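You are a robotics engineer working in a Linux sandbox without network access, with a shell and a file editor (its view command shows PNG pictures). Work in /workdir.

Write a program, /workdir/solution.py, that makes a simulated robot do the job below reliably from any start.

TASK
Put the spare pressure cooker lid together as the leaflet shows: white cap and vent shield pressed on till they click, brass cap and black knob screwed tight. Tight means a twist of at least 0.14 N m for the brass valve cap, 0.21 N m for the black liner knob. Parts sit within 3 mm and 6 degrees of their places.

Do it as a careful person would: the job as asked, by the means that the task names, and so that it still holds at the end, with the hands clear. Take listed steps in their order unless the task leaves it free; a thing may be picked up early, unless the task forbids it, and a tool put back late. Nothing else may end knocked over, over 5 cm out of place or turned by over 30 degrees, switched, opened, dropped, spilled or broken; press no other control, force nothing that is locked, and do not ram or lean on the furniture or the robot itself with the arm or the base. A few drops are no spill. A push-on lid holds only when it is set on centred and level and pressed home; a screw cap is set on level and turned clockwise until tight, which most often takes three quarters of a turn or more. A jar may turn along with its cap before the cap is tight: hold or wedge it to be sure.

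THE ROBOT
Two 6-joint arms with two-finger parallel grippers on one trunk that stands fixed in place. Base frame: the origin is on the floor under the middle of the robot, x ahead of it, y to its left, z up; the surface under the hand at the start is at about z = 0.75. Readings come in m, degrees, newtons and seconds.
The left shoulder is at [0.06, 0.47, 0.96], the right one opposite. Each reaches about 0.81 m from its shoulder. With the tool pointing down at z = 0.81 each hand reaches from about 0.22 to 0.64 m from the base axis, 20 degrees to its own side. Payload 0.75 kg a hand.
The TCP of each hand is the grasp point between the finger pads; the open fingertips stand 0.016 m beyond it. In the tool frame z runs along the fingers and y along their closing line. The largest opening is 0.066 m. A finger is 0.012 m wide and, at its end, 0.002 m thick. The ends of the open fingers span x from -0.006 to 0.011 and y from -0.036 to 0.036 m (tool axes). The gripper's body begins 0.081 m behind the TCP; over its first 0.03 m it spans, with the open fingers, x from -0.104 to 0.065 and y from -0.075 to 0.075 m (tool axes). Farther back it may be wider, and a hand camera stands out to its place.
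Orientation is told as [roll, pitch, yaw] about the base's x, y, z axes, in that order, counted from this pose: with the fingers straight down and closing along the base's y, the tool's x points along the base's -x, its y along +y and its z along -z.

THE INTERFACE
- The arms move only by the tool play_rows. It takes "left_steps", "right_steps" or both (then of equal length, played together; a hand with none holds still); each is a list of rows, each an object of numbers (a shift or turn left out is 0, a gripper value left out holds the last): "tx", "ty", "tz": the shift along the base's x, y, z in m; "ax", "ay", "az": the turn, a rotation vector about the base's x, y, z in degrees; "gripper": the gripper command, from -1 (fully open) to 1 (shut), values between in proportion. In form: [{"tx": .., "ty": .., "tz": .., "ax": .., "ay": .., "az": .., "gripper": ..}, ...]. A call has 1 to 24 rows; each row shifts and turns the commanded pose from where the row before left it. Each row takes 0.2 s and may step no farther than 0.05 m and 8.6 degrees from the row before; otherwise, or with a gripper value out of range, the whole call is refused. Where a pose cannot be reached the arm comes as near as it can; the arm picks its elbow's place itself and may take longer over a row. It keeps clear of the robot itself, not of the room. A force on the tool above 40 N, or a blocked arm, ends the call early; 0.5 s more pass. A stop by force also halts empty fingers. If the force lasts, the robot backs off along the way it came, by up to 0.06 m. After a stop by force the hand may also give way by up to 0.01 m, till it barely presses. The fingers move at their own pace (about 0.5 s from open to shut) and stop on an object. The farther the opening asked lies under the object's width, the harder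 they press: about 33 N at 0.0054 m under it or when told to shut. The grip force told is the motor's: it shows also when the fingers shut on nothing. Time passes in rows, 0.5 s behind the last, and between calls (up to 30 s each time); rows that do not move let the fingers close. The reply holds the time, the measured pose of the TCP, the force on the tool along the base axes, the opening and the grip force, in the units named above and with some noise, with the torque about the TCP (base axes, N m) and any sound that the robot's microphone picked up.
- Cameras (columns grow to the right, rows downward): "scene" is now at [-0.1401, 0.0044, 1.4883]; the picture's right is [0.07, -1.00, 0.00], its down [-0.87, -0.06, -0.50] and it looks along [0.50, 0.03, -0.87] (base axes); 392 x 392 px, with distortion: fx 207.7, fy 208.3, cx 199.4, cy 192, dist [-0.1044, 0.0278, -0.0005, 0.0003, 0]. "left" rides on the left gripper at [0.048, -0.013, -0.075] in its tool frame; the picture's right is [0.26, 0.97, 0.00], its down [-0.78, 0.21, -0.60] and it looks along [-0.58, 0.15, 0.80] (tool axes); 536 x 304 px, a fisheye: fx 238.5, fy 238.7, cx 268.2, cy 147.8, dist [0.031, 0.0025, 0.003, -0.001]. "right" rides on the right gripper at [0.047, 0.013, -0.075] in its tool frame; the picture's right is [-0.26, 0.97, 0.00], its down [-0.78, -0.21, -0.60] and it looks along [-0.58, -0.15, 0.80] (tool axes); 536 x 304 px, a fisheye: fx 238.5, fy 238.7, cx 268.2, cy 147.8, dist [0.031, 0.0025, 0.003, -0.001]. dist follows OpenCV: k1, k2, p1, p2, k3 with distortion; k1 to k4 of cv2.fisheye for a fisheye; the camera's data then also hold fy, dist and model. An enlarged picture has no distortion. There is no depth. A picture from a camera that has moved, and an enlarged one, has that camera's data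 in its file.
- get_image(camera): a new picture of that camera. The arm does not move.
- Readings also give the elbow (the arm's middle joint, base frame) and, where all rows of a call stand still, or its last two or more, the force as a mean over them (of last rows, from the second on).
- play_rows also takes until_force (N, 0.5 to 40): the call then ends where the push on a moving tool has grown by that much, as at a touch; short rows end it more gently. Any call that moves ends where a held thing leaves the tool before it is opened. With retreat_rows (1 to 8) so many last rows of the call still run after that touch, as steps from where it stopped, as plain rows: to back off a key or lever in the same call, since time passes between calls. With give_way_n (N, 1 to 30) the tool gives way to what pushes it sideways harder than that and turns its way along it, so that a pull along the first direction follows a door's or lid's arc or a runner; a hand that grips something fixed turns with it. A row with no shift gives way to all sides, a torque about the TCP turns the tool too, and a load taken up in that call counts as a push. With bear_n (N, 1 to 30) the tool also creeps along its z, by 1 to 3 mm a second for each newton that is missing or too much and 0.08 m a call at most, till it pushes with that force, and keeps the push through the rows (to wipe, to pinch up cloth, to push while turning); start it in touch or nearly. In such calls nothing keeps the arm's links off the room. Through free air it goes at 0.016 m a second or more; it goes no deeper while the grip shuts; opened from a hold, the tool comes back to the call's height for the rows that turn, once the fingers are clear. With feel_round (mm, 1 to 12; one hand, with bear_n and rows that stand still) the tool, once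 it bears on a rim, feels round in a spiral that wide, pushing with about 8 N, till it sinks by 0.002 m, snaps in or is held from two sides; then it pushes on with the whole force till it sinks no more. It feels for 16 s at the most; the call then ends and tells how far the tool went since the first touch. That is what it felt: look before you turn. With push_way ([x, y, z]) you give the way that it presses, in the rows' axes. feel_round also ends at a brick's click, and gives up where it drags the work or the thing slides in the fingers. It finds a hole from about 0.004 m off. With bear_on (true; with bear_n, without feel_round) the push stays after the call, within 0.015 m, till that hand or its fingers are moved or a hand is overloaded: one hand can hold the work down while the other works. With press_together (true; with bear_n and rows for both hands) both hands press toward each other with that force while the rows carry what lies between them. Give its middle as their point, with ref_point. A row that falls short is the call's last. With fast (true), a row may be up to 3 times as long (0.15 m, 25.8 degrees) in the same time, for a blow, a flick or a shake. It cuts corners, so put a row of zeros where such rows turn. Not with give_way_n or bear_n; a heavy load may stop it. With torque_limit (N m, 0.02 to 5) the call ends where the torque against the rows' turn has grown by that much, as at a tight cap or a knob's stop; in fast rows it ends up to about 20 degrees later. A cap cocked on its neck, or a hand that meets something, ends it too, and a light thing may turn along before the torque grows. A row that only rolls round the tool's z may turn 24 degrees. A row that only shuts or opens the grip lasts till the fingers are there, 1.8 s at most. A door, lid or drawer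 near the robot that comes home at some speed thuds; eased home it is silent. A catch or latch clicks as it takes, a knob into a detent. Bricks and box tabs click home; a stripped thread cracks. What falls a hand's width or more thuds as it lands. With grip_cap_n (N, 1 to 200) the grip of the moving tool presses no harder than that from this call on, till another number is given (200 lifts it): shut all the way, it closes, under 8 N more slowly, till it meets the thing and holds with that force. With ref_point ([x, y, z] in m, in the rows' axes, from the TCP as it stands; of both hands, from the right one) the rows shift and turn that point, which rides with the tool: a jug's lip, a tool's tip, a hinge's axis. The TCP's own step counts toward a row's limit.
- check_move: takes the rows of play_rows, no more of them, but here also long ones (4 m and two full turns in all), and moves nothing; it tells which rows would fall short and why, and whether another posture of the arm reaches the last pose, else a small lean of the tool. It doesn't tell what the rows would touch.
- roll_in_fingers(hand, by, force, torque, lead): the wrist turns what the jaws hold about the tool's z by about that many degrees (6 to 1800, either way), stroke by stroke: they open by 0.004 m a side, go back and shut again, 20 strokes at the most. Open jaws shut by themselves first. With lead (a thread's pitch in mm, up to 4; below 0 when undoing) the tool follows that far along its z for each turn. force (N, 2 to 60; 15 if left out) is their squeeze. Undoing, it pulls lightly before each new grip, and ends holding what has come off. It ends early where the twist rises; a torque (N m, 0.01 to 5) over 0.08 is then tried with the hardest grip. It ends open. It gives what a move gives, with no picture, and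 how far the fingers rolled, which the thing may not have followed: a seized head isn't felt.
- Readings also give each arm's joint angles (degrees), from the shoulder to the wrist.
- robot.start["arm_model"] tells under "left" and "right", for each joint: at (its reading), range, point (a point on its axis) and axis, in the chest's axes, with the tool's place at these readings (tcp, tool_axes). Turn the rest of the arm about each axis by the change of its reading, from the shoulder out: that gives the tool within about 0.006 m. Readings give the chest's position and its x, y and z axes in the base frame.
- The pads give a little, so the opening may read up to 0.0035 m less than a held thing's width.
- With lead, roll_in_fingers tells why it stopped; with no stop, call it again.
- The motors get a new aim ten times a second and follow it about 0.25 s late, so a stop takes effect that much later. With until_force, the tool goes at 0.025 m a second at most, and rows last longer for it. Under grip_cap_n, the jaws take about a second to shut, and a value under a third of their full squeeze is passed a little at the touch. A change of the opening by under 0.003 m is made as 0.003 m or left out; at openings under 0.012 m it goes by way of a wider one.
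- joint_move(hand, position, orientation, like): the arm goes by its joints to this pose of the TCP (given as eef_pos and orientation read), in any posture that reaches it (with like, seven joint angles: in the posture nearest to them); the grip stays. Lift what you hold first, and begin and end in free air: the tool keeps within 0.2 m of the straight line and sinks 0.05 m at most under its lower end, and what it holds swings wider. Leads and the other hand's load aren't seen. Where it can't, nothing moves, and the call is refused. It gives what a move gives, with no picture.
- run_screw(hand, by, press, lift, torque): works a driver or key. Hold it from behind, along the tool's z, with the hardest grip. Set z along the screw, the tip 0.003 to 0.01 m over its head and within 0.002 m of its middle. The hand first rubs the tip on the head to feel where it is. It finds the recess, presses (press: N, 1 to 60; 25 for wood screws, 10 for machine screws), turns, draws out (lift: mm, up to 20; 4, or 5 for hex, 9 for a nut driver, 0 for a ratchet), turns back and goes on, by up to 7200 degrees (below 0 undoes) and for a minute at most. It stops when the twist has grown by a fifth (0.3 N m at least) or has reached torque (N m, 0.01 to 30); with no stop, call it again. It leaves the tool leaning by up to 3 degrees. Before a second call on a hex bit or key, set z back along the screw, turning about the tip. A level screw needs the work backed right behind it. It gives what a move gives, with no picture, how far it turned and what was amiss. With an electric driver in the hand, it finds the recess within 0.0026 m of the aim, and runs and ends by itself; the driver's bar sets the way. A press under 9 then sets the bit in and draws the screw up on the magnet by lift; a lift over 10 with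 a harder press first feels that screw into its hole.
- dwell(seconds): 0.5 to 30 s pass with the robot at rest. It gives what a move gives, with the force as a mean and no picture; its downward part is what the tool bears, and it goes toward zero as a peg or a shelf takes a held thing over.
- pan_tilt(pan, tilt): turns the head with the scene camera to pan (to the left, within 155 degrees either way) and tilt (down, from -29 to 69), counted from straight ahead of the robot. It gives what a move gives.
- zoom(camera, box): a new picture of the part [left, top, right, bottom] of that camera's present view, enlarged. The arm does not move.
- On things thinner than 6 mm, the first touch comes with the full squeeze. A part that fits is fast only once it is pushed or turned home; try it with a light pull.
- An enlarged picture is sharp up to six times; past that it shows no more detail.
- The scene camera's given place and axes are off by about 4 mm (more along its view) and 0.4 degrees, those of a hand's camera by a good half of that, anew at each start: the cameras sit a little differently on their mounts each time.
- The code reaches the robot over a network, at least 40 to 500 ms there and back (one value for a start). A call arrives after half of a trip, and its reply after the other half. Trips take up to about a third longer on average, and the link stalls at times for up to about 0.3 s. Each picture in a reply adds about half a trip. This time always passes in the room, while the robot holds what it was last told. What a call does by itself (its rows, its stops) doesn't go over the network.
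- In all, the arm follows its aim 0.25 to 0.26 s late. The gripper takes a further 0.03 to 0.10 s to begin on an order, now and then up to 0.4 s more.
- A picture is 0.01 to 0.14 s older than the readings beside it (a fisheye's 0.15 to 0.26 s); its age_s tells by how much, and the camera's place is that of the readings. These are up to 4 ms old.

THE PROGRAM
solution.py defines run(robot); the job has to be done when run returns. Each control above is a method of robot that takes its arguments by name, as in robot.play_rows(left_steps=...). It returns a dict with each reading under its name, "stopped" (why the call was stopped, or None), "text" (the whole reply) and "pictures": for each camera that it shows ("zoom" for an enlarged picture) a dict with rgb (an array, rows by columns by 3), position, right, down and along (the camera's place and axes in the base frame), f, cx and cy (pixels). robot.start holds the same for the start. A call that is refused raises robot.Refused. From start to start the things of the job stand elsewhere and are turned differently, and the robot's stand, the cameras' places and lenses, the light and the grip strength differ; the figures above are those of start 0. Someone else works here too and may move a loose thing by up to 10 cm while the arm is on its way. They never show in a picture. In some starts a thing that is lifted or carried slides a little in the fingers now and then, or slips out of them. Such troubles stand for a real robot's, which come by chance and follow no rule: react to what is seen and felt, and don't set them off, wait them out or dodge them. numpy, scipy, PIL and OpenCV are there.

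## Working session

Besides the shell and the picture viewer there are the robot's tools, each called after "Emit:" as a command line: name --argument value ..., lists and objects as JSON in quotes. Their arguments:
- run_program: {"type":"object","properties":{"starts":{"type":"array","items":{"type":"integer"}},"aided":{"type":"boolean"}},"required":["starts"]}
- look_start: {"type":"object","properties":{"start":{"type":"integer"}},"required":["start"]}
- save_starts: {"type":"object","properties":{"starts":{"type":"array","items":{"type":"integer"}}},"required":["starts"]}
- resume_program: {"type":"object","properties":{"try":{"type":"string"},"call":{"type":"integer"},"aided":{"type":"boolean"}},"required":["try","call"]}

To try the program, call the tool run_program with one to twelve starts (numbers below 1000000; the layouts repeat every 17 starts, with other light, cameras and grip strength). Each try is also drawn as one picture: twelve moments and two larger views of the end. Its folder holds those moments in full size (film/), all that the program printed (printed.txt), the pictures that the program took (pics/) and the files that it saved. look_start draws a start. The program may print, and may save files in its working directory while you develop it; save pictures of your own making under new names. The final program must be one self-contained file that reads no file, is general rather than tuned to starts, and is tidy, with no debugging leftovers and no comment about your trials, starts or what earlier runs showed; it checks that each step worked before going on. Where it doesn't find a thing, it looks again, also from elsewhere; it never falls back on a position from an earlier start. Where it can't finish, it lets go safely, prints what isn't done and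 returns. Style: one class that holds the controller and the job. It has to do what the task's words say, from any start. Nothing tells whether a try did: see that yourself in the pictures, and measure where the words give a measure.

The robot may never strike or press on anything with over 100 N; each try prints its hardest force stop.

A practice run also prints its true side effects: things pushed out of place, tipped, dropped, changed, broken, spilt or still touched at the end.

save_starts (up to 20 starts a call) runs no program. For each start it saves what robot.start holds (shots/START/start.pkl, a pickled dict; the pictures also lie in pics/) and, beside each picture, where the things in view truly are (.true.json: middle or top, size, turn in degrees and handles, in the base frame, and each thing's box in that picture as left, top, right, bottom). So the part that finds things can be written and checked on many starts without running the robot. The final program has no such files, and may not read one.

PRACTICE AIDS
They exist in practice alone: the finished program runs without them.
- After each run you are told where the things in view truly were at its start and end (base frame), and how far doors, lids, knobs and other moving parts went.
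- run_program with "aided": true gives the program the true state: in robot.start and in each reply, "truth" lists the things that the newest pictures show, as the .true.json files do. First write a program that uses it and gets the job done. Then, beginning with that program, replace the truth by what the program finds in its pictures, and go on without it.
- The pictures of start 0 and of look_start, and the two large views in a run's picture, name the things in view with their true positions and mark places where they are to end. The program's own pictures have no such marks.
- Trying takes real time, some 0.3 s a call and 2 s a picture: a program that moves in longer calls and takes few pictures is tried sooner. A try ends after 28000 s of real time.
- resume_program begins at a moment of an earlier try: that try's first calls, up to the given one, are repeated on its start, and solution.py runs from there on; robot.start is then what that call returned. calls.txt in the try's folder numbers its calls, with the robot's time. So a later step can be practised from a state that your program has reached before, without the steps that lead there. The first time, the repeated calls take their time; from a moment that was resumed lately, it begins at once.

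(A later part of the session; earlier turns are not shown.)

```bash
cd /workdir && cat src/b_vis.py src/c_zplan.py
```

```text
# Things are modelled as solids of revolution and found by laying their outlines on the edges in a picture.

# At a corner of a profile there shows its circle, the wall that follows it, or the circle where it is the silhouette.
RIM, WALL, BROW = 1, 2, 4
CELL = 0.2


def body(profile, at=(0, 0, 0)):
    """A solid of revolution; the profile runs anticlockwise as rows of radius, height and what shows."""
    profile = np.array(profile, float)
    low = profile[:, 1].min()
    corners = (profile[:, :2] - (0, low)) / CELL + 1
    filled = np.zeros(corners.max(0).astype(int)[::-1] + 3, np.uint8)
    cv2.fillPoly(filled, [np.round(corners * 16).astype(np.int32)], 1, shift=4)
    filled[:, 0] = filled[:, 1]
    return SimpleNamespace(profile=profile, at=np.array(at, float), low=low,
                           filled=cv2.erode(filled, np.ones((3, 3), np.uint8)) > 0)


def set_at(shape, at):
    return [SimpleNamespace(**{**vars(b), 'at': b.at + at}) for b in shape]


def surface(shape, spacing):
    """Points spread over the bodies, or without a spacing only on the circles at their corners."""
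    circles = []
    for b in shape:
        for start, end in zip(b.profile[:, :2], np.roll(b.profile[:, :2], -1, 0)):
            for r, z in np.linspace(start, end, int(norm(end - start) / spacing) + 1 if spacing else 1, endpoint=False):
                a = np.linspace(0, 2 * np.pi, int(2 * np.pi * r / (spacing or min(r / 4 + 0.1, 12))) + 1, endpoint=False)
                circles.append(b.at + np.c_[r * np.cos(a), r * np.sin(a), np.full_like(a, z)])
    return np.vstack(circles)


def outline(shape, eye, spacing):
    """Points and tangents of the edges of a list of bodies that are seen from an eye."""
    points, tangents = [], []
    for b in shape:
        e = eye - b.at
        for k, (r, z, shows) in enumerate(b.profile):
            if int(shows) & (RIM | BROW):
                a = np.linspace(0, 2 * np.pi, int(np.clip(2 * np.pi * r / spacing, 12, 110)), endpoint=False)
                if int(shows) & BROW:
                    facing = [dz * (e[0] * np.cos(a) + e[1] * np.sin(a) - r) - dr * (e[2] - z)
                              for dr, dz in np.diff(b.profile[k - 1:k + 2, :2], axis=0)]
                    a = a[facing[0] * facing[1] < 0]
                points.append(b.at + np.c_[r * np.cos(a), r * np.sin(a), np.full_like(a, z)])
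                tangents.append(np.c_[-np.sin(a), np.cos(a), 0 * a])
            if int(shows) & WALL:
                dr, dz = b.profile[k + 1, :2] - (r, z)
                graze = (dz * r - dr * (z - e[2])) / (dz * np.hypot(e[0], e[1]) + 1e-12)
                count = max(int(np.hypot(dr, dz) / spacing), 1)
                for side in (1, -1) if abs(graze) < 1 else ():
                    a = np.arctan2(e[1], e[0]) + side * np.arccos(graze)
                    out = np.array([np.cos(a), np.sin(a), 0])
                    along = dr * out + dz * UP
                    points.append(b.at + r * out + z * UP + (np.arange(count)[:, None] + 0.5) / count * along)
                    tangents.append(np.tile(unit(along), (count, 1)))
    points, tangents = np.vstack(points), np.vstack(tangents)
    seen = ~covered(shape, points, eye)
    return points[seen], tangents[seen]


def covered(shape, points, eye):
    """Which points have one of the bodies between them and the eye."""
    ray = points[:, None] + unit(eye - points)[:, None] * (0.8 * np.arange(1, 41) ** 1.2)[:, None]
    hit = np.zeros(len(points), bool)
    for b in shape:
        rows, columns = b.filled.shape
        r = np.hypot(ray[..., 0] - b.at[0], ray[..., 1] - b.at[1]) / CELL + 1.5
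        z = (ray[..., 2] - b.at[2] - b.low) / CELL + 1.5
        hit |= b.filled[np.clip(z.astype(int), 0, rows - 1), np.minimum(r.astype(int), columns - 1)].any(1)
    return hit


def camera_pose(picture):
    U, _, V = np.linalg.svd(np.array([picture['right'], picture['down'], picture['along']], float))
    return pose((U @ V).T, 1000 * np.asarray(picture['position']))


def make_view(rgb, f, centre, T):
    """An undistorted picture with its camera and its colour gradients."""
    smooth = cv2.GaussianBlur(np.sqrt(rgb.astype(np.float32) + 8) * 22, (0, 0), 0.8)
    return SimpleNamespace(rgb=rgb, f=f, centre=np.asarray(centre, float), T=T, smooth=smooth, maps=None,
                           gx=cv2.Sobel(smooth, -1, 1, 0, scale=1 / 8), gy=cv2.Sobel(smooth, -1, 0, 1, scale=1 / 8),
                           hidden=np.zeros(rgb.shape[:2], np.uint8))


def shrunk(view, factor):
    if factor > 0.9:
        return view
    size = int(round(len(view.rgb) * factor))
    factor = size / len(view.rgb)
    small = make_view(cv2.resize(view.rgb, (size, size), interpolation=cv2.INTER_AREA), view.f * factor,
                      (view.centre + 0.5) * factor - 0.5, view.T)
    small.hidden = cv2.resize(view.hidden, (size, size), interpolation=cv2.INTER_NEAREST)
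    return small


def project(view, points):
    local = apply(inv(view.T), points)
    return view.centre + view.f * local[..., :2] / np.maximum(local[..., 2:], 1)


def sight(view, pixels):
    """Directions in which pixels look."""
    xy = (np.asarray(pixels, float) - view.centre) / view.f
    return unit(np.concatenate([xy, np.ones_like(xy[..., :1])], -1) @ view.T[:3, :3].T)


def on_level(view, pixels, z):
    way = sight(view, pixels)
    return view.T[:3, 3] + way * (z - view.T[2, 3]) / np.minimum(way[..., 2:], -1e-3)


def scale(view, point):
    """Pixels to the millimetre at a point."""
    return view.f / max(apply(inv(view.T), point)[2], 1)


def in_picture(view, pixels, margin=3):
    return ((pixels > margin) & (pixels < len(view.rgb) - 1 - margin)).all(-1)


def shown(view, pixels):
    ok = in_picture(view, pixels)
    ok[ok] = view.hidden[pixels[ok, 1].astype(int), pixels[ok, 0].astype(int)] == 0
    return ok


def sample(image, pixels):
    pixels = pixels.astype(np.float32)
    return cv2.remap(image, pixels[..., 0], pixels[..., 1], cv2.INTER_CUBIC, borderMode=cv2.BORDER_REPLICATE)


def hide(view, points, margin=2):
    """Mark the convex hull of points as not to be looked at."""
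    hull = cv2.convexHull(np.clip(project(view, points), -9000, 9000).round().astype(np.int32))
    cv2.fillConvexPoly(view.hidden, hull, 1)
    cv2.polylines(view.hidden, [hull], True, 1, 2 * margin + 1)
    view.maps = None


def hide_skin(view, points):
    """Mask what a thing covers, given points on it that are under a millimetre apart; its holes stay open."""
    pixels = project(view, points)
    ok = in_picture(view, pixels, 0)
    if ok.any():
        dots, size = np.zeros_like(view.hidden), int(0.5 * view.f / apply(inv(view.T), points[ok])[:, 2].min()) + 2
        dots[tuple(pixels[ok].round().astype(int).T[::-1])] = 1
        view.hidden |= cv2.dilate(dots, cv2.getStructuringElement(cv2.MORPH_ELLIPSE, (2 * size + 1,) * 2))
        view.maps = None


def traced(view, shape, T, spacing):
    """The outline of a shape (bodies, or fixed points and tangents) at a pose: points, pixels and normals."""
    if isinstance(shape, list):
        shape = outline(shape, apply(inv(T), view.T[:3, 3]), spacing)
    points = apply(T, shape[0])
    pixels = project(view, points)
    along = unit(project(view, points + 0.05 * shape[1] @ T[:3, :3].T) - pixels)
    return points, pixels, np.c_[-along[:, 1], along[:, 0]]


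def strength(across, along):
    edge = np.maximum(across - 1.4 * along, 0)
    return edge / (edge + 5)


def nearest_edges(view, pixels, normals, window):
    """Offset along its normal from each pixel to the most fitting edge within a window, and its strength."""
    offsets = np.arange(-window - 0.5, window + 0.6, 0.5)
    line = pixels[:, None] + normals[:, None] * offsets[:, None]
    gx, gy = sample(view.gx, line), sample(view.gy, line)
    nx, ny = normals[:, 0, None, None], normals[:, 1, None, None]
    across = norm(gx * nx + gy * ny, axis=2)
    peak = (across[:, 1:-1] >= across[:, :-2]) & (across[:, 1:-1] > across[:, 2:])
    good = peak * strength(across, norm(gx * ny - gy * nx, axis=2))[:, 1:-1]
    k, i = (good * np.exp(-(offsets[1:-1] / window) ** 2)).argmax(1), np.arange(len(pixels))
    before, at, after = across[i, k], across[i, k + 1], across[i, k + 2]
    between = 0.25 * (before - after) / np.minimum(before - 2 * at + after, -1e-6)
    return offsets[k + 1] + np.clip(between, -0.5, 0.5), good[i, k]


def align(views, shape, T, spread, pivot=(0, 0, 0), prior=None, windows=(6, 4, 2.5, 2)):
    """Fit the pose of a shape to edges; spread tells how far the six parts of its step from prior may go."""
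    prior = T if prior is None else prior
    stiffness = np.diag(np.asarray(spread, float) ** -2.0)
    result = SimpleNamespace(T=T, score=0.0, seen=0.0, information=np.zeros((6, 6)))
    for window in windows:
        found, total = [], 0
        for view in views:
            centre = apply(T, pivot)
            points, pixels, normals = traced(view, shape, T, 4 / scale(view, centre))
            ok = shown(view, pixels)
            total += len(ok)
            if ok.sum() > 5:
                points, pixels, normals = points[ok], pixels[ok], normals[ok]
                G = np.stack([((project(view, points + 0.01 * e) - pixels) * normals).sum(1) * 100
                              for e in np.eye(3)], 1)
                found.append((np.c_[G, np.cross(points - centre, G)], *nearest_edges(view, pixels, normals, window)))
        if not found:
            return result
        J, offset, good = (np.concatenate(part) for part in zip(*found))
        off_prior, step = difference(T, prior, pivot), np.zeros(6)
        for _ in range(6):
            weight = 0.5 * good / (1 + ((offset - J @ step) / (0.3 * window)) ** 2) ** 2
            information = J.T @ (J * weight[:, None])
            step = np.linalg.solve(information + stiffness, J.T @ (weight * offset) - stiffness @ off_prior)
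        T = moved(T, step, pivot)
    support = good * np.exp(-((offset - J @ step) / 1.2) ** 2)
    return SimpleNamespace(T=T, score=support.mean(), seen=len(good) / total, information=information)


def edge_maps(view):
    """For eight directions, how much more edge there is at a pixel than round it."""
    if view.maps is None:
        view.maps = []
        for c, s in zip(np.cos(np.arange(8) * np.pi / 8), np.sin(np.arange(8) * np.pi / 8)):
            edge = strength(norm(view.gx * c + view.gy * s, axis=2), 0.85 * norm(view.gx * s - view.gy * c, axis=2))
            edge = edge.astype(np.float32) * (view.hidden == 0)
            view.maps.append(cv2.GaussianBlur(edge, (0, 0), 1.2) - 0.7 * cv2.GaussianBlur(edge, (0, 0), 5))
    return view.maps


def slide(view, shape, T, pivot, radius):
    """Slide an outline over the picture by up to radius pixels: its best fit and where the pivot then shows."""
    centre = apply(T, pivot)
    _, pixels, normals = traced(view, shape, T, 2.5 / scale(view, centre))
    directions = np.round(np.arctan2(normals[:, 1], normals[:, 0]) / (np.pi / 8)).astype(int) % 8
    maps, size = edge_maps(view), 2 * radius + 1
    votes = np.zeros((size, size), np.float32)
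    for (u, v), k in zip(np.round(pixels).astype(int) - radius, directions):
        patch = maps[k][max(v, 0):max(v + size, 0), max(u, 0):max(u + size, 0)]
        votes[max(-v, 0):max(-v, 0) + patch.shape[0], max(-u, 0):max(-u, 0) + patch.shape[1]] += patch
    v, u = np.unravel_index(votes.argmax(), votes.shape)
    return votes.max() / len(pixels), project(view, centre) + (u - radius, v - radius)


def slid_level(view, shape, T, pivot, radius):
    """The score and the pose of slide() for a thing that keeps its height."""
    score, pixel = slide(view, shape, T, pivot, radius)
    centre = apply(T, pivot)
    return score, pose(p=on_level(view, pixel, centre[2]) - centre) @ T


def slid_round(view, shape, T, pivot, radius):
    """The score and the pose of slide() for a camera that may be turned."""
    score, pixel = slide(view, shape, T, pivot, radius)
    eye = view.T[:3, 3]
    return score, pose(swing(unit(apply(T, pivot) - eye), sight(view, pixel)), eye) @ pose(p=-eye) @ T


# Choosing grasps

SPINS = np.arange(48) * 7.5 * DEG
LEAST_GAP = 2.8


def freedom(q):
    """How far, at the least, postures are from a joint's limit, the stretched arm and the straight wrist."""
    low, high = np.array([-150, -60, 33, -140, 20, -160]) * DEG, np.array([150, 65, 140, 140, 118, 160]) * DEG
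    return np.minimum(q - low, high - q).min(-1)


def awkwardness(hand, tools):
    """The cost of the postures for tool poses; infinite where the hand cannot be there and a little above."""
    q = joints(hand, tools)
    room = np.minimum(freedom(q), freedom(joints(hand, shift(z=30) @ tools)))
    cost = 1.5 * np.clip(1 - room / (30 * DEG), 0, 1) ** 2 + 0.06 * (q[..., 3] ** 2 + q[..., 5] ** 2)
    return np.where(room > 1 * DEG, cost, np.inf)


def crampedness(maps, tools, opening):
    """The cost of tool poses for coming close to things; infinite where the gripper would touch."""
    tips, rest = fingertips(opening), behind_fingertips(opening)
    room = headroom(maps[9], tools, rest)
    cost = 0.5 * (headroom(maps[4], tools, tips) < 0.5) + np.clip(1 - room / 25, 0, 1)
    return np.where((headroom(maps[1], tools, tips) > 0.5) & (room > 3), cost, np.inf)


def holding_costs(maps, part, hand, tools):
    """The cost of tool poses at which a hand is to grip a part or let it go."""
    return awkwardness(hand, tools) + crampedness(maps, tools, part.width + 2 * LEAST_GAP)


def grasps(part):
    """The pitches of the kinds of grasp, and the tool's poses in the part's frame by kind and by spin."""
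    pitch = (np.arange(-50, 51, 5) if part.large else np.arange(-140, 141, 5)) * DEG
    R = tool_axes(0, pitch)
    if part.grip[1]:
        R, pitch = np.vstack([R, tool_axes(np.pi, pitch)]), np.r_[pitch, pitch]
    sin, cos = np.abs(np.sin(pitch)), np.abs(np.cos(pitch))
    # A thin part that lies flat is taken with the very tips, and one that stands on its head further from that end.
    short = np.maximum(4 * sin + 5 * cos + 1.4 - part.width / 2, 0) / np.maximum(sin, 0.6) * (sin > 0.6) * (not part.large)
    lower = max(part.grip[2] + 8 - part.height, 0) * (np.abs(pitch) > 100 * DEG)
    at = part.grip - lower[:, None] * UP - R @ PAD - short[:, None] * R[:, :, 2]
    return pitch, pose(turn(2, SPINS)) @ pose(R, at)[:, None]


def grasp_costs(maps, part, T):
    """The cost of each grasp of a part at a pose, by hand, kind and spin."""
    tools = T @ grasps(part)[1]
    costs = np.full((2,) + tools.shape[:2], np.inf)
    sloping = np.abs(tools[..., 2, 1])
    usable = (tools[..., 2, 2] < -0.45) & (sloping < 0.4)
    for cost, hand in zip(costs, HANDS):
        cost[usable] = awkwardness(hand, tools[usable]) + 20 * sloping[usable] ** 2
    usable = np.isfinite(costs).any(0)
    if usable.any():
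        costs[:, usable] += crampedness(maps, tools[usable], part.width + 2 * LEAST_GAP)
    return costs


def widest_opening(maps, part, tool):
    for gap in (8, 6, 4):
        if headroom(maps[4], tool, fingertips(part.width + 2 * gap)) > 0:
            return part.width + 2 * gap
    return part.width + 2 * LEAST_GAP


def backed_off(tool, distance):
    """The tool drawn back, midway between straight up and along its fingers."""
    return pose(p=unit(UP - tool[:3, 2]) * distance) @ tool


def squared_up(part, T):
    """The pose spun about the part's own axis till its x points down, and put exactly on the level it is near."""
    if not part.large and 10 * DEG < lean(T) < 170 * DEG:
        T = T @ pose(turn(2, np.arctan2(-T[2, 1], -T[2, 0])))
    gaps = apply(T, part.hull)[:, 2].min() - np.array([TABLE, BOARD_TOP, LID_FLOOR])
    gap = gaps[np.abs(gaps).argmin()]
    return shift(z=-gap * (abs(gap) < 5)) @ T


def spun(T, axis, angles):
    """A pose turned anticlockwise about the z axis of another."""
    return axis @ pose(turn(2, angles)) @ inv(axis) @ T
```

```bash
cd /workdir && cat src/d_arm.py
```

```text
JOINT_STIFFNESS = np.array([43.0, 265.0, 227.0, 10.4, 37.0, 10.4])   # N m per radian
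TRAVEL_ROOM = 20.0
STROKE = 115 * DEG
PARKED = {'left': np.array([20, -12, 95, 0, 85, 0]) * DEG, 'right': np.array([-20, -12, 95, 0, 85, 0]) * DEG}


def gravity_levers(hand, q):
    """For each joint, the lever in metres with which the weight of the hand turns it onward."""
    return -jacobian(hand, q, (0, 0, -110))[2] / 1000


def droop(hand, q):
    """How far each joint comes to rest beyond its aim under gravity."""
    return (np.array([0, 0.12, 0.25, 0, 0, 0]) + np.array([0, 2.15, 0.6, 2, 1.2, 0]) * gravity_levers(hand, q)) * DEG


def play(load):
    """How far each joint stays short of its aim by friction, given how far its load bends it."""
    return np.array([0.11, 0.08, 0.25, 0, 0, 0]) * DEG + np.array([0, 0.6, 0, 0, 0, 0]) * np.abs(load)


def box_round(picture, points, least, most, side):
    """The square box of a distorted picture that holds points of its camera's frame, or their left (-1) or right (1)."""
    slope = norm(points[:, :2], axis=1, keepdims=True) / np.maximum(points[:, 2:], 1)
    if picture.get('model') == 'fisheye':
        radius = np.arctan(slope) * (1 + picture['dist'][0] * np.arctan(slope) ** 2)
    else:
        radius = slope * (1 + picture['dist'][0] * slope ** 2 + picture['dist'][1] * slope ** 4)
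    pixels = np.array([picture['cx'], picture['cy']]) + picture['f'] * radius * unit(points[:, :2])
    limit = np.array(picture['rgb'].shape[1::-1])
    low, high = np.clip(pixels.min(0), 0, limit), np.clip(pixels.max(0), 0, limit)
    size = int(np.clip((high - low).max(), least, min(most, limit.min())))
    corner = np.clip((low + high - size + (side, 0) * (high - low - size)) / 2, 0, limit - size).astype(int)
    return [int(corner[0]), int(corner[1]), int(corner[0]) + size, int(corner[1]) + size]


def ball(centre, radius):
    return centre + radius * unit(np.array([(x, y, z) for x in (-1, 0, 1) for y in (-1, 0, 1) for z in (-1, 0, 1)]))


class LidAssembler:
    """Drives the two soft arms by what their cameras see and puts the lid together."""

    def __init__(self, robot):
        self.robot = robot
        self.readings = dict(robot.start)
        self.lenses = dict(robot.start['pictures'])
        self.gains = dict.fromkeys(self.lenses, np.ones(3))
        self.sounds = ''
        self.arms = {}
        for hand in HANDS:
            given = inv(self.read_pose(hand)) @ camera_pose(self.lenses[hand])
            self.arms[hand] = SimpleNamespace(
                aim=None, way=np.ones(6), bias=np.zeros((2, 6)), errors=np.zeros(9), given_mount=given, mount=given)
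        self.scene_fix = np.eye(4)
        self.board = self.lid = None
        self.parts = leaflet_parts()
        self.held = None
        self.bare_heights = np.full(MAP_SIZE, 850, np.float32)
        self.maps = {30: self.bare_heights}

    # Readings

    def call(self, control, **arguments):
        reply = getattr(self.robot, control)(**arguments)
        self.readings.update(reply)
        self.sounds += ' '.join(line for line in reply['text'].lower().splitlines() if 'heard' in line)
        return reply

    def read_pose(self, hand):
        R = Rotation.from_euler('xyz', self.readings[hand + '_orientation'], degrees=True).as_matrix()
        return pose(R @ FINGERS_DOWN, 1000 * np.array(self.readings[hand + '_eef_pos']))

    def read_joints(self, hand):
        return joints(hand, self.read_pose(hand))

    def opening(self, hand):
        return 1000 * self.readings[hand + '_width']

    def reading_error(self, hand, q, errors=None):
        """What the joints truly stand beyond their readings: a fixed part and one that grows with their load."""
        errors = self.arms[hand].errors if errors is None else errors
        return errors[:6] + np.r_[0, errors[6:8], errors[8], errors[8], 0] * gravity_levers(hand, q)

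    def true_pose(self, hand, q=None, errors=None):
        q = self.read_joints(hand) if q is None else q
        return forward(hand, q + self.reading_error(hand, q, errors))[0]

    def joints_for(self, hand, T):
        q = joints(hand, T)
        return q - self.reading_error(hand, q - self.reading_error(hand, q))

    # Motion

    def anchor(self, hand):
        """Set the commanded pose anew, so that it is known exactly; the hand is in free air."""
        arm, q = self.arms[hand], self.read_joints(hand)
        arm.aim = q - droop(hand, q)
        T = forward(hand, arm.aim)[0]
        angles = Rotation.from_matrix(T[:3, :3] @ FINGERS_DOWN).as_euler('xyz', degrees=True)
        self.call('joint_move', hand=hand, position=list(T[:3, 3] / 1000), orientation=list(angles),
                  like=list(self.readings[hand + '_joint angles']))
        arm.bias[:] = 0

    def play(self, hand, aims, shake=True, **limits):
        """Send the joints through a list of aims; true if a torque limit ended it.

        A last small roll to and fro frees the wrist from friction.
        """
        arm, steps = self.arms[hand], []
        T = forward(hand, arm.aim)[0]
        for aim in aims + ([aims[-1] + np.eye(6)[5] * 2 * DEG, aims[-1]] if shake else []) + [aims[-1]]:
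            before, T = T, forward(hand, aim)[0]
            step = difference(T, before)
            count = int(max(norm(step[:3]) / 45, norm(step[3:]) / (8 * DEG))) + 1
            steps += [np.r_[step[:3] / 1000, step[3:] / DEG] / count] * count
        rows = [dict(zip(('tx', 'ty', 'tz', 'ax', 'ay', 'az'), map(float, step))) for step in steps]
        for first in range(0, len(rows), 24):
            stopped = self.call('play_rows', **{hand + '_steps': rows[first:first + 24]}, **limits)['stopped']
            if stopped:
                arm.aim = self.read_joints(hand)
                if limits and 'torque' in stopped:
                    return True
                raise RuntimeError(f'the {hand} arm was stopped: {stopped}')
        arm.aim = aims[-1]
        return False

    def aim_for(self, hand, q, force=(0, 0, 0), point=PAD):
        """The aim that brings the joints to q from the side they come from, pushing with a force in newtons."""
        arm = self.arms[hand]
        load = droop(hand, q) - jacobian(hand, q, point)[:3].T @ force / 1000 / JOINT_STIFFNESS
        return q - load + arm.way * play(load) + np.where(arm.way > 0, *arm.bias)

    def follow(self, hand, tools, push=0.0, **limits):
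        """Go through a list of true poses, pushing down with a force in newtons."""
        arm, before, aims = self.arms[hand], self.read_joints(hand), []
        for q in (self.joints_for(hand, T) for T in tools):
            arm.way = np.where(np.abs(q - before) > 0.05 * DEG, np.sign(q - before), arm.way)
            aims.append(self.aim_for(hand, q, -push * UP))
            before = q
        return self.play(hand, aims, not push, **limits)

    def line(self, hand, T, pace=8.0):
        """Go straight to a true pose, by pace millimetres a row."""
        start = self.true_pose(hand)
        step = difference(T, start, PAD)
        count = int(max(norm(step[:3]) / pace, norm(step[3:]) / (4 * DEG))) + 1
        self.follow(hand, [moved(start, step * (k + 1) / count, PAD) for k in range(count)])

    def travel(self, hand, goal):
        """Go to joint readings by a way on which the gripper and what it holds stay above everything."""
        cloud = [fingertips(self.opening(hand)), behind_fingertips(self.opening(hand))]
        if self.held and self.held.hand == hand:
            cloud.append(apply(inv(self.held.grasp), self.held.part.hull))
        start = self.read_joints(hand)
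        count = int((np.abs(goal - start) / (np.array([3, 3.5, 4.5, 7, 7, 8]) * DEG)).max()) + 2
        tools = np.array([self.true_pose(hand, q) for q in np.linspace(start, goal, count)])
        rises = maximum_filter1d(np.maximum(TRAVEL_ROOM - headroom(self.maps[30], tools, np.vstack(cloud)), 0), 5)
        up, down = (np.linspace(0, rise, int(np.ceil(rise / 15)) + 1) for rise in rises[[0, -1]])
        path = [shift(z=z) @ tools[0] for z in up[1:]] + [shift(z=z) @ T for z, T in zip(rises, tools)]
        path += [shift(z=z) @ tools[-1] for z in np.r_[down, down[-1]][::-1]]
        self.follow(hand, path)

    def go(self, hand, T):
        """Bring a hand to a true pose, with the other one out of its way."""
        self.park(HANDS[hand == 'left'])
        self.travel(hand, self.joints_for(hand, T))

    def nudge(self, hand, T, point=PAD, force=(0, 0, 0), learn=True):
        """One closed-loop step toward a true pose. Joints with play turn back only where it is worth it."""
        arm, q = self.arms[hand], self.read_joints(hand)
        weights = np.r_[1, 1, 0.6, np.full(3, 0.5 / DEG)]
        error = difference(T, self.true_pose(hand), point) * weights
        J = jacobian(hand, q + self.reading_error(hand, q), point) * weights[:, None]
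        free = np.ones(6, bool)
        for _ in range(3):
            step = np.linalg.solve((J * free).T @ (J * free) + np.eye(6) * (0.1 / DEG) ** 2, (J * free).T @ error)
            free &= (step * arm.way > 0) | (np.abs(step) >= np.array([0.1, 0.2, 0.2, 0, 0, 0]) * DEG)
        step *= free
        arm.way = np.where(step != 0, np.sign(step), arm.way)
        self.play(hand, [self.aim_for(hand, q + step, force, point)])
        if learn:
            miss = 0.5 * (q + step - self.read_joints(hand))
            sides = np.array([arm.way > 0, arm.way < 0]) | (np.arange(6) > 2)
            arm.bias = np.clip(arm.bias + sides * miss, -0.5 * DEG, 0.5 * DEG)
        return difference(T, self.true_pose(hand), point)

    def settle(self, hand, T, point=PAD, within=0.6):
        error = difference(T, self.true_pose(hand), point)
        for _ in range(8):
            if norm(error[:3] * (1, 1, 0.6)) < within and norm(error[3:]) < 1.5 * DEG:
                break
            error = self.nudge(hand, T, point)
        return error

    def fingers(self, hand, opening):
        self.call('play_rows', **{hand + '_steps': [{'gripper': float(np.clip(1 - 2 * opening / FULL_OPENING, -1, 1))}]})
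        return self.opening(hand)

    def park(self, hand):
        if np.abs(self.read_joints(hand) - PARKED[hand]).max() > 5 * DEG:
            self.travel(hand, PARKED[hand])

    # Pictures

    def zoom(self, camera, T, points, least, most, side=0):
        """An enlarged, white-balanced picture of points from a camera at a pose; it carries the pose as it is read."""
        box = box_round(self.lenses[camera], apply(inv(T), points), least, most, side)
        picture = self.call('zoom', camera=camera, box=box)['pictures']['zoom']
        rgb = np.clip(picture['rgb'] * self.gains[camera], 0, 255).astype(np.uint8)
        return make_view(rgb, picture['f'], (picture['cx'], picture['cy']), camera_pose(picture))

    def hand_view(self, hand, points, side=0):
        """An enlarged picture of points from a hand's camera, with the fingers masked."""
        arm = self.arms[hand]
        view = self.zoom(hand, self.true_pose(hand) @ arm.mount, points, 90, 300, side)
        view.q = joints(hand, view.T @ inv(arm.given_mount))
        view.tool = self.true_pose(hand, view.q)
        view.T = view.tool @ arm.mount
        for piece in (np.vstack([FINGER_TIP, FINGER_ROOT]), np.vstack([FINGER_ROOT, FINGER_CARRIER])):
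            for finger in both_fingers(piece, self.opening(hand)):
                hide(view, apply(view.tool, finger), 3)
        return view

    def hand_views(self, hand, points, wide):
        return [self.hand_view(hand, points, side) for side in ((-1, 1) if wide else (0,))]

    def scene_view(self, points, least=66, most=392):
        view = self.zoom('scene', self.scene_fix @ camera_pose(self.lenses['scene']), points, least, most)
        view.T = self.scene_fix @ view.T
        return view

    # Calibration

    def calibrate_mount(self, hand):
        """Find where the hand's camera truly sits from where it sees the open fingertips."""
        arm, edges = self.arms[hand], finger_edges(self.opening(hand))
        view = self.hand_view(hand, apply(self.true_pose(hand), np.vstack([edges[0] + d for d in ball(0, 9)])))
        view.T, view.hidden = arm.mount, 0 * view.hidden
        look = unit(PAD - arm.mount[:3, 3])
        starts = [slid_round(view, edges, pose(p=look * depth), PAD, 45) for depth in np.arange(-12, 13, 1.5)]
        starts = [pose(p=apply(T, PAD) - PAD) for _, T in sorted(starts, key=lambda start: -start[0])[:3]]
        fit = max((align([view], edges, T, [6, 6, 6] + [0.1 * DEG] * 3, PAD) for T in starts), key=lambda f: f.score)
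        if fit.score > 0.55:
            arm.mount = inv(fit.T) @ arm.mount
        return fit.score > 0.55

    def sighting_postures(self, hand, count):
        """Postures from which the hand sees the lid and which together tell most about the arm's errors."""
        random, mount = np.random.default_rng(0), self.arms[hand].mount
        bearing = np.arctan2(*(self.lid[:2, 3] - SHOULDER[hand][:2])[::-1])
        heading, tilt, roll, far = random.uniform((-2, -0.5, -0.5, 190), (2, 0.4, 0.5, 320), (20000, 4)).T
        R = tool_axes(bearing + heading, tilt) @ turn(0, roll)
        look = R @ mount[:3, :3] @ unit(np.array([0, -0.15, 1]))
        tools = pose(R, self.lid[:3, 3] - look * far[:, None] - R @ mount[:3, 3])
        usable = np.flatnonzero((freedom(joints(hand, tools)) > 4 * DEG) & (look[:, 2] < -0.55))
        cloud = np.vstack([fingertips(FULL_OPENING), behind_fingertips(FULL_OPENING)])
        usable = usable[headroom(self.maps[30], tools[usable], cloud) > 45]
        found = []
        for k in sorted(usable, key=lambda k: max(look[k, 2], -0.7) + max(far[k], 270) / 600)[:600]:
            q = joints(hand, tools[k])
            J = jacobian(hand, q, apply(inv(tools[k]), self.lid[:3, 3])) / np.r_[np.ones(3), np.full(3, 0.5 * DEG)][:, None]
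            found.append((q, np.c_[J, np.eye(6)[:, [0, 1, 5]]], look[k, 2]))
        chosen = [min(found, key=lambda f: f[2] + 0.2 * abs(f[0][5]))]
        while len(chosen) < count:
            known = sum(f[1].T @ f[1] for f in chosen) + np.eye(9) * 1e-3
            found = [f for f in found if norm(f[0] - chosen[-1][0]) > 30 * DEG] or found
            chosen.append(max(found, key=lambda f: np.linalg.slogdet(known + f[1].T @ f[1])[1]))
        route = [chosen.pop(0)[0]]
        while chosen:
            route.append(chosen.pop(int(np.argmin([norm(f[0] - route[-1]) for f in chosen])))[0])
        return route

    def lid_shape(self):
        return LID.shape + [b for part in self.parts if part.fitted for b in set_at(part.shape, part.place)]

    def sight_lid(self, view, doubt):
        """The lid's pose as one picture shows it, given the angle by which the camera may be off."""
        shape, look = self.lid_shape(), self.lid[:3, 3] - view.T[:3, 3]
        small, spread = shrunk(view, 1.1 / scale(view, self.lid[:3, 3])), [30] * 3 + [5 * DEG] * 3
        grid = 2.5 * DEG * np.arange(-int(doubt / (2.5 * DEG)), int(doubt / (2.5 * DEG)) + 1)
        starts = [slid_round(small, shape, moved(self.lid, np.r_[look * far, unit(look) * roll]), (0, 0, 0),
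                             int(2 * doubt * small.f) + 4) for roll in grid for far in grid]
        fits = [align([small], shape, T, spread, windows=(5, 3, 2)) for _, T in sorted(starts, key=lambda s: -s[0])[:3]]
        rough, fits = max(fits, key=lambda fit: fit.score).T, []
        for far in (0, -0.03, 0.03):   # the walls lie so close that one is easily taken for the next
            T = align([view], LID_FITTINGS, pose(p=look * far) @ rough, spread, windows=(5, 3, 2)).T
            for start in (T, pose(p=look * far) @ rough):
                fits.append(align([view], shape, start, spread, windows=(4, 3, 2, 2)))
        return max(fits, key=lambda fit: fit.score)

    def solve_calibration(self, sightings, first_guess):
        """The joints' reading errors and the lid's place that explain all sightings of the lid."""
        usual = np.r_[np.zeros(6), 0.6, 0.8, 1.0] * DEG
        spread = np.r_[0.7, 0.7, 0.7, 2.5, 2.5, 3.5, 0.5, 0.8, 1.5] * DEG

        def lid_at(x):
            return pose(turn(2, x[20]), (x[18], x[19], LID_FLOOR))

        def misfit(x):
            errors = dict(zip(HANDS, (x[:9], x[9:18])))
            rows = [(errors[hand] - usual) / spread for hand in HANDS] + [(x[18:20] - first_guess[:2, 3]) / 6]
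            for seen in sightings:
                off = difference(self.true_pose(seen.hand, seen.view.q, errors[seen.hand]) @ seen.T, lid_at(x))
                rows.append(off / np.r_[np.full(3, 0.8), np.full(3, 0.4 * DEG)] / (1 if seen.score > 0.48 else 4))
            return np.concatenate(rows)

        start = np.r_[self.arms['left'].errors, self.arms['right'].errors, self.lid[:2, 3], np.arctan2(self.lid[1, 0], self.lid[0, 0])]
        best = least_squares(misfit, start, loss='soft_l1', f_scale=2, x_scale=np.r_[spread, spread, 5, 5, DEG], max_nfev=15)
        self.arms['left'].errors, self.arms['right'].errors = best.x[:9], best.x[9:18]
        return lid_at(best.x)

    def calibrate(self):
        """Let each hand look at the lid from several postures, to learn how its readings differ from the truth."""
        sightings, first_guess = [], self.lid
        for hand, side in zip(HANDS, (1, -1)):
            for y in (150, 50, 250):
                self.go(hand, pose(tool_axes(-side * 60 * DEG, 0), (260, side * y, 900)))
                self.gains[hand] = np.ones(3)
                if self.calibrate_mount(hand):
                    break
            views = []
            for q in self.sighting_postures(hand, 7):
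                self.go(hand, forward(hand, q)[0])
                view = self.hand_view(hand, apply(self.lid, ball(0, 150) * (1, 1, 0.2)))
                fit = self.sight_lid(view, (7.5 if not views else 3 if len(views) < 3 else 2) * DEG)
                if fit.score > 0.3:
                    views.append(view)
                    sightings.append(SimpleNamespace(hand=hand, view=view, score=fit.score, T=inv(view.tool) @ fit.T))
                    self.lid = self.solve_calibration(sightings, first_guess)
            if len(views) < 4:
                raise RuntimeError(f'the {hand} hand could not make out the lid')
            for seen in sightings[-len(views):]:   # an early fit may have caught the wrong edges
                tool = self.true_pose(hand, seen.view.q)
                seen.view.T = tool @ self.arms[hand].mount
                fit = align([seen.view], self.lid_shape(), self.lid, [30] * 3 + [5 * DEG] * 3, windows=(5, 3, 2, 2))
                if fit.score > seen.score:
                    seen.score, seen.T = fit.score, inv(tool) @ fit.T
            self.lid = self.solve_calibration(sightings, first_guess)
            floor = apply(self.lid, [(r * np.cos(a), r * np.sin(a), 0) for r in (25, 80) for a in range(44)])
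            self.gains[hand] = np.median([tint(view, floor) for view in views], 0)
        self.scene_fix = pose(p=self.lid[:3, 3] - first_guess[:3, 3])
```

```bash
cd /workdir && cat src/e_find.py src/g_job.py
```

```text
    # Finding things

    def loose_parts(self):
        return [part for part in self.parts if not part.fitted]

    def level_at(self, point):
        """The height of what a small thing at this place would rest on."""
        x, y, _ = apply(inv(self.board), point)
        if norm(point[:2] - self.lid[:2, 3]) < 100:
            return LID_FLOOR
        return BOARD_TOP if abs(x) < BOARD_HALF[0] and abs(y) < BOARD_HALF[1] else TABLE

    def find_board(self):
        field = np.array([[x, y, BOARD_TOP] for x in (200, 800) for y in (-720, 720)])
        self.gains['scene'] = tint(self.scene_view(field), [(x, y, TABLE) for x in (240, 280) for y in range(-300, 301, 20)])
        view = self.scene_view(field)
        green = cv2.morphologyEx(colours(view.rgb)['green'].astype(np.uint8), cv2.MORPH_OPEN, np.ones((2, 2)))
        _, labels, stats, _ = cv2.connectedComponentsWithStats(green)
        if len(stats) < 2:
            raise RuntimeError('the green board is not in sight')
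        points = on_level(view, np.argwhere(labels == 1 + stats[1:, cv2.CC_STAT_AREA].argmax())[:, ::-1], BOARD_TOP)
        centre, sides, angle = cv2.minAreaRect(points[:, :2].astype(np.float32))
        yaw = wrap(2 * (angle * DEG + (sides[0] > sides[1]) * np.pi / 2)) / 2
        self.board = pose(turn(2, yaw), np.r_[centre, BOARD_TOP])
        view = self.scene_view(apply(self.board, BOARD_CORNERS * 1.2))
        self.board = align([view], board_edges(), self.board, [20, 20, 0.01, 1e-4, 1e-4, 3 * DEG], windows=(8, 5, 3)).T
        return view

    def find_large(self, overview, thing, level, turns):
        """Search the board for a large thing, and fit it in a closer picture."""
        places = apply(self.board, [(x, y, 0) for x in (-120, 0, 120) for y in np.arange(-420, 421, 120)])
        slid = [slid_level(overview, thing.shape, laid(thing, np.eye(3), at, level), thing.middle,
                           int(75 * scale(overview, at))) for at in places]
        slid.sort(key=lambda s: -s[0] * colour_match(overview, thing, s[1]))
        fits = []
        for _, T in slid[:6]:
            if all(norm(T[:3, 3] - fit.T[:3, 3]) > 40 and fit.score < 0.45 for fit in fits):
                view = self.scene_view(apply(T, thing.hull * (1.3, 1.3, 1)))
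                starts = [T @ pose(turn(2, yaw)) for yaw in np.arange(turns) * 2 * np.pi / turns]
                fits.append(search(view, thing, starts, 20, [20, 20, 2, 0.1 * DEG, 0.1 * DEG, 10 * DEG])[0])
        best = max(fits, key=lambda fit: fit.score)
        if best.score < 0.25:
            raise RuntimeError(f'the {thing.name} is not in sight')
        hide(overview, apply(best.T, thing.hull))
        return laid(thing, best.T[:3, :3], best.T[:3, 3], level)

    def find_small(self, wanted):
        """Rate each small thing that the head sees as each wanted part, and keep the likeliest places as leads."""
        spots = []
        for x, y in [(x, y) for x in (-220, 50) for y in (-420, -140, 140, 420)]:
            view = self.scene_view(apply(self.board, [(x, y, 0)]), 84)
            for b in BOARD_SOCKETS:
                hide(view, apply(self.board, surface([b], None)), 0)
            for b in self.lid_shape():
                if b.profile[:, 0].max() < 50:
                    hide(view, apply(self.lid, surface([b], None)), 1)
            for part in self.loose_parts():
                if part.T is not None and part.colour != 'blue':
                    hide(view, apply(part.T, part.hull), 0)
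            for pixel, strength in zip(*blobs(view, 10 * scale(view, apply(self.board, (x, y, 0))))):
                at = on_level(view, pixel, BOARD_TOP + 5)
                at = on_level(view, pixel, self.level_at(at) + 10)
                local = apply(inv(self.board), at)
                if in_picture(view, pixel, 15) and at[0] > 190 and local[0] < 165 and -620 < local[1] < 550:
                    spots.append((np.abs(pixel - len(view.rgb) / 2).max(), at, view))
        distinct = []
        for _, at, view in sorted(spots, key=lambda spot: spot[0]):
            if all(norm(at - other) > 12 for other, _ in distinct):
                distinct.append((at, view))
        for part in sorted(wanted, key=lambda part: (part.colour == 'grey', -part.radius)):
            leads = []
            for at, view in distinct:
                starts = [laid(part, R, at, self.level_at(at)) for R in attitudes((0, 90, 180), 10)]
                leads.append((search(view, part, starts, 22, [10, 10, 1.5, 8 * DEG, 8 * DEG, 15 * DEG])[0], view))
            part.leads = [fit for fit, _ in sorted(leads, key=lambda lead: -lead[0].score) if fit.score > 0.1]
            for view in {id(view): view for _, view in distinct}.values() if part.leads else ():
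                hide(view, apply(part.leads[0].T, part.hull), 0)

    def place_of(self, part):
        return self.lid @ pose(p=part.place) if part.fitted else part.T

    def map_heights(self, without=None):
        """Draw the maps of heights anew, each widened by its margin, leaving out one part."""
        points = [apply(self.lid, LID_SKIN)] + [apply(squared_up(part, self.place_of(part)), part.skin)
                                                for part in self.parts if part is not without and part.T is not None]
        heights = heaped(self.bare_heights, np.vstack(points))
        self.maps = {margin: widened(heights, margin) for margin in (1, 4, 9)}
        self.maps[30] = np.maximum(widened(self.maps[9], 21), BOARD_TOP + 30)

    def look_at(self, point, back, others=()):
        """Bring a hand's camera to see a point that far beyond its pads, from another side than in other views."""
        R = tool_axes(*np.meshgrid(SPINS[::2], np.arange(-10, 41, 10) * DEG)).reshape(-1, 3, 3)
        tools, costs = pose(R, point - R @ (PAD + back * UP)), []
        sight_line = np.linspace(PAD + back * UP, self.arms['left'].mount[:3, 3], 20)[4:]
        cloud = np.vstack([fingertips(FULL_OPENING), behind_fingertips(FULL_OPENING)])
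        for hand in HANDS:
            eyes = unit(apply(tools, self.arms[hand].mount[:3, 3]) - point)
            costs.append(awkwardness(hand, tools) + 3 * (np.arccos(eyes[:, 2]) - 40 * DEG) ** 2
                         + 0.002 * norm(self.true_pose(hand)[:3, 3] - point)
                         + 5 * (headroom(self.maps[9], tools, sight_line) < 0)
                         + np.where(headroom(self.maps[30], tools, cloud) > 0, 0, 2)
                         + np.where(headroom(self.maps[9], tools, cloud) > 8, 0, np.inf)
                         + sum(4 * np.maximum(eyes @ unit(view.T[:3, 3] - point) - 0.6, 0) for view in others))
        if not np.isfinite(np.min(costs)):
            return self.look_at(point, back + 30, others) if back < 250 else None
        side, k = np.unravel_index(np.argmin(costs), (2, len(tools)))
        self.go(HANDS[side], tools[k])
        return HANDS[side]

    def inspect(self, part, lead):
        """Look closely for a part near a pose, from more sides if it is unclear; true if it is there."""
        centre, views, found = apply(lead, part.middle), [], []
        while len(views) < 3:
            hand = self.look_at(centre, 110 if part.large else 55, views)
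            if hand is None:
                return False
            view = self.hand_view(hand, ball(centre, part.radius + 32))
            views.append(view)
            levels = {self.level_at(at) for at in ball(centre, 1 if part.large else 18)}
            ways = attitudes((0,), 1) if part.large else attitudes((0, 90, 180), 18) + attitudes((28, 152), 8)
            ways = [turn(2, yaw) for yaw in SPINS] if part.keyed else ways
            tilt = 1.5 * DEG if part.large else 6 * DEG
            starts = [laid(part, R, centre, level) for R in ways for level in levels]
            fits = search(view, part, starts, 22, [20, 20, 4, tilt, tilt, 10 * DEG], 6)
            fits += [rated([shrunk(view, 5 / scale(view, centre))], part, T, [4, 4, 3, tilt, tilt, 5 * DEG], windows=(9, 6, 4, 2, 2))
                     for T in found]
            best = max(fits, key=lambda fit: fit.score)
            rival = max([fit.score for fit in fits if fit.T[:3, 2] @ best.T[:3, 2] < 0.9], default=0)
            if part.name == 'plunger':
                rival = max([fit.score for fit in fits if abs(fit.T[:3, 2] @ best.T[:3, 2]) < 0.9], default=0)
            agreed = any(abs(T[:3, 2] @ best.T[:3, 2]) > 0.95 if part.name == 'plunger' else T[:3, 2] @ best.T[:3, 2] > 0.95
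                         for T in found)
            if best.score > (0.42 if agreed else max(0.58, rival + 0.08)):
                part.T = best.T
                if part.name == 'plunger' and spring_side(view, part, best.T) < 0:
                    part.T = best.T @ pose(turn(0, np.pi), 2 * part.middle)
                return True
            if best.score < 0.25:
                return False
            found.append(best.T)
            centre = apply(best.T, part.middle)
        return False

    def locate(self, part):
        """Find a part with a hand's camera: where it was last seen, else where the head finds a lead."""
        for attempt in range(4):
            leads = [part.T] * (attempt == 0 and part.T is not None) + [fit.T for fit in part.leads[:3]]
            part.leads, tried = [], []
            for lead in leads:
                if all(norm(apply(lead, part.middle) - other) > 20 for other in tried):
                    tried.append(apply(lead, part.middle))
                    self.map_heights()
                    if self.inspect(part, lead):
                        return
            part.T = None
            for hand in HANDS:
                self.park(hand)
            if part.large:
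                part.leads = [SimpleNamespace(T=self.find_large(self.scene_view(apply(self.board, BOARD_CORNERS * 1.2)),
                                                                part, BOARD_TOP, 36 if part.keyed else 1))]
            else:
                self.find_small([part])
        raise RuntimeError(f'the {part.name} is not to be found')

    def survey(self):
        """Find the board, the lid and all parts, and calibrate the arms on the way."""
        for hand in HANDS:
            self.anchor(hand)
            self.park(hand)
        self.call('pan_tilt', pan=0, tilt=48)
        self.lenses['scene'] = self.call('get_image', camera='scene')['pictures']['scene']
        overview = self.find_board()
        ring, plate = (part for part in self.parts if part.large)
        ring.T = self.find_large(overview, ring, BOARD_TOP, 1)
        self.lid = self.find_large(overview, LID, LID_FLOOR + LID.hull[:, 2].min(), 36)
        plate.T = self.find_large(overview, plate, BOARD_TOP, 36)
        small = [part for part in self.parts if not part.large]
        self.find_small(small)
        self.bare_heights = workstation(self.board)
        self.map_heights()
        self.calibrate()
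        self.board = self.scene_fix @ self.board
        self.bare_heights = workstation(self.board)
        for part in self.parts:
            for fit in part.leads:
                fit.T = self.scene_fix @ fit.T
            part.T = self.scene_fix @ part.T if part.large else part.leads[0].T if part.leads else None
        for part in sorted(small, key=lambda part: 0 if part.T is None else part.T[1, 3]):
            self.locate(part)

    # Fitting

    def seat(self, part):
        """The pose at which a part is set on, before it is fastened."""
        return self.lid @ pose(p=part.place + part.rest * UP)

    def line_up(self, seat, height, within):
        """Bring the held part to a height over a pose in the lid's frame, by looking at both."""
        held = self.held
        self.refit_lid(held.hand)
        target = self.lid @ shift(z=height) @ seat @ held.grasp
        if norm(target[:3, 3] - self.true_pose(held.hand)[:3, 3]) > 4:
            self.line(held.hand, target, 3)
        self.settle(held.hand, target, inv(held.grasp)[:3, 3], within)

    def insert(self):
        """Lower the held part into its seat; where it stands on the edge, lift it and try a little to one side."""
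        held, part = self.held, self.held.part
        clear, entry = part.clear - part.rest, part.entry - part.rest
        spins = np.zeros(1) if part.keyed else SPINS
        seat = self.carry(self.seat(part) @ pose(turn(2, spins)), clear + 10)
        seat = inv(self.lid) @ seat
        self.line_up(seat, clear + 4, 1.0)
        for side in [(0, 0), (0, 0), (0.9, 0), (-0.9, 0), (0, 0.9), (0, -0.9)]:
            self.refit_held()
            self.line_up(shift(*side) @ seat, entry + 2, 0.45)
            for height in np.arange(entry - 1, -7, -2.5):
                reached = self.lower(self.lid @ shift(*side) @ seat, height)
                if reached > height + 4 or reached < 0.5 and not part.fixing:
                    break
            if reached < min(2.5, entry / 2):
                held.seated = True
                return
            self.line(held.hand, shift(z=entry + 3 - reached) @ self.true_pose(held.hand), 3)
        raise RuntimeError(f'the {part.name} does not go into its seat')

    def regrip(self, part):
        """Grip a part on its seat, so that the hand has room for a long clockwise stroke."""
        self.map_heights(without=part)
        part.T = self.seat(part)
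        pitch, holds = grasps(part)
        costs = grasp_costs(self.maps, part, part.T)
        room = np.minimum(np.maximum(1.2 - costs, 0).sum(-1), 16) - 3 * np.abs(pitch) - 99 * (np.abs(pitch - 25 * DEG) > 26 * DEG)
        side, kind = np.unravel_index(room.argmax(), room.shape)
        hand, grasp = HANDS[side], holds[kind, costs[side, kind].argmin()]
        lead = self.room_to_turn(part, hand, part.T @ grasp, 1, STROKE / 2) if part.fixing == 'screw' else 0
        self.reach_for(part, hand, pose(turn(2, lead)) @ grasp)
        self.held.seated = True

    def press(self, part):
        """Push harder and harder till the part clicks home."""
        if not self.held and 'snap' not in self.sounds:
            self.regrip(part)
        T = self.true_pose(self.held.hand) @ inv(self.held.grasp)
        for push in range(4, 29, 2):
            if 'snap' in self.sounds or 'click' in self.sounds:
                part.fastened = True
                break
            self.lower(T, 0, push)
        self.lower(self.true_pose(self.held.hand) @ inv(self.held.grasp), 0)
        self.let_go()
        if not part.fastened:
            raise RuntimeError(f'the {part.name} did not click')

    def room_to_turn(self, part, hand, tool, sense, most):
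        """How far the tool can go round a part on its seat, anticlockwise (1) or clockwise (-1)."""
        angles = np.arange(0, most + DEG, 2.5 * DEG)
        costs = holding_costs(self.maps, part, hand, spun(tool, self.seat(part), sense * angles))
        free = np.cumprod(costs[1:] < max(1.1, min(costs[0] + 0.05, 2)))
        return angles[free.sum()]

    def twist(self, part, push):
        """One clockwise stroke with the gripped part; returns its angle and whether the twist rose to tight."""
        hand = self.held.hand
        tool = self.true_pose(hand)
        angle = self.room_to_turn(part, hand, tool, -1, STROKE)
        path = spun(tool, pose(p=(tool @ inv(self.held.grasp))[:3, 3]), -np.linspace(0, angle, int(angle / (5.3 * DEG)) + 2))
        tight = self.follow(hand, path[1:], push, torque_limit=part.torque + 0.06)
        return angle, tight

    def screw(self, part):
        """Turn the part clockwise, stroke by stroke, till it is tight."""
        if self.held:
            self.twist(part, 5)
            self.lower(self.true_pose(self.held.hand) @ inv(self.held.grasp), 0)
            self.let_go()
        self.regrip(part)
        hand, grasp, turned = self.held.hand, inv(pose(p=part.T[:3, 3])) @ part.T @ self.held.grasp, 0
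        while turned < 1800 * DEG:
            angle, tight = self.twist(part, 5)
            turned += max(angle, 20 * DEG)
            if tight:
                part.fastened = True
                self.let_go()
                return
            self.lower(self.true_pose(hand) @ inv(self.held.grasp), 0)
            self.open_fingers()
            self.follow(hand, spun(self.true_pose(hand), pose(p=part.T[:3, 3]), np.linspace(0, angle, int(angle / (6 * DEG)) + 2)))
            self.anchor(hand)
            self.refit_lid(hand, part)
            part.T = shift(z=-part.rest * min(turned / (6 * np.pi), 1)) @ pose(p=self.seat(part)[:3, 3])
            self.settle(hand, part.T @ grasp, within=1.3)
            self.grip(part, hand, grasp)
            self.held.seated = True
        raise RuntimeError(f'the {part.name} does not get tight')

    def height_over_place(self, part, hand):
        """How far over its place a hand's camera sees a part sit squarely; infinite if it does not."""
        view = self.refit_lid(hand, part)
        place = self.lid @ pose(p=part.place)
        points, tangents = outline(part.shape, apply(inv(place), view.T[:3, 3]), 2 / scale(view, place[:3, 3]))
        seen = ~covered(self.lid_shape() + LID_BULK, points + part.place, apply(inv(self.lid), view.T[:3, 3]))
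        spread = [0.7, 0.7, 4, 2 * DEG, 2 * DEG, 2 * DEG]
        fit = max((align([view], (points[seen], tangents[seen]), shift(z=z) @ place, spread, windows=(4, 3, 2, 2))
                   for z in np.arange(-1.5, 8, 1.5)), key=lambda fit: fit.score)
        off = difference(fit.T, place)
        self.dbg = view, fit, (points[seen], tangents[seen]), off
        square = norm(off[:2]) < 2.8 and norm(off[3:5]) < (1.5 if part.large else 5) * DEG
        return off[2] if square and fit.score * colour_match(view, part, fit.T) > 0.3 else np.inf

    def sits(self, part, slack):
        """Whether a part is seen at its place, or at most slack over it; if not at first, from other sides too."""
        centre, views = apply(self.lid, part.place + part.middle), []
        hand = min(HANDS, key=lambda hand: norm(self.true_pose(hand)[:3, 3] - centre))
        for attempt in range(3):
            if attempt or part.large or norm(self.true_pose(hand)[:3, 3] - centre) > 80:
                self.map_heights()
                hand = self.look_at(centre, 110 if part.large else 70, views)
            if self.height_over_place(part, hand) < slack + 2.2:
                return True
            views.append(SimpleNamespace(T=self.true_pose(hand) @ self.arms[hand].mount))
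        return False

    def recover(self):
        """After a mishap, set down what is still held and lift both hands."""
        held = self.held
        for hand in HANDS:
            if held and held.hand == hand and (held.seated or self.opening(hand) < held.part.width - 8):
                self.open_fingers()
            self.anchor(hand)
            if np.abs(self.read_joints(hand) - PARKED[hand]).max() > 5 * DEG:
                self.line(hand, backed_off(self.true_pose(hand), 25), 5)
        if self.held:
            held.part.T = self.true_pose(held.hand) @ inv(held.grasp)
            self.put_down(np.array(self.stages(held.part)))

    def fit(self, part):
        """Do one step of the leaflet and see that it is done, trying again as needed."""
        for attempt in range(6):
            try:
                if attempt:
                    self.recover()
                if not (attempt and self.sits(part, part.rest if part.fixing else 0)):
                    self.sounds, part.fastened = '', False
                    self.fetch(part)
                    self.insert()
                if part.fixing and not part.fastened:
                    getattr(self, part.fixing)(part)
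                if self.held:
                    self.let_go()
                if self.sits(part, 0):
                    part.fitted = True
                    return
            except (RuntimeError, self.robot.Refused) as trouble:
                print(f'{part.name}: {trouble}')
        raise RuntimeError(f'the {part.name} could not be fitted')
```

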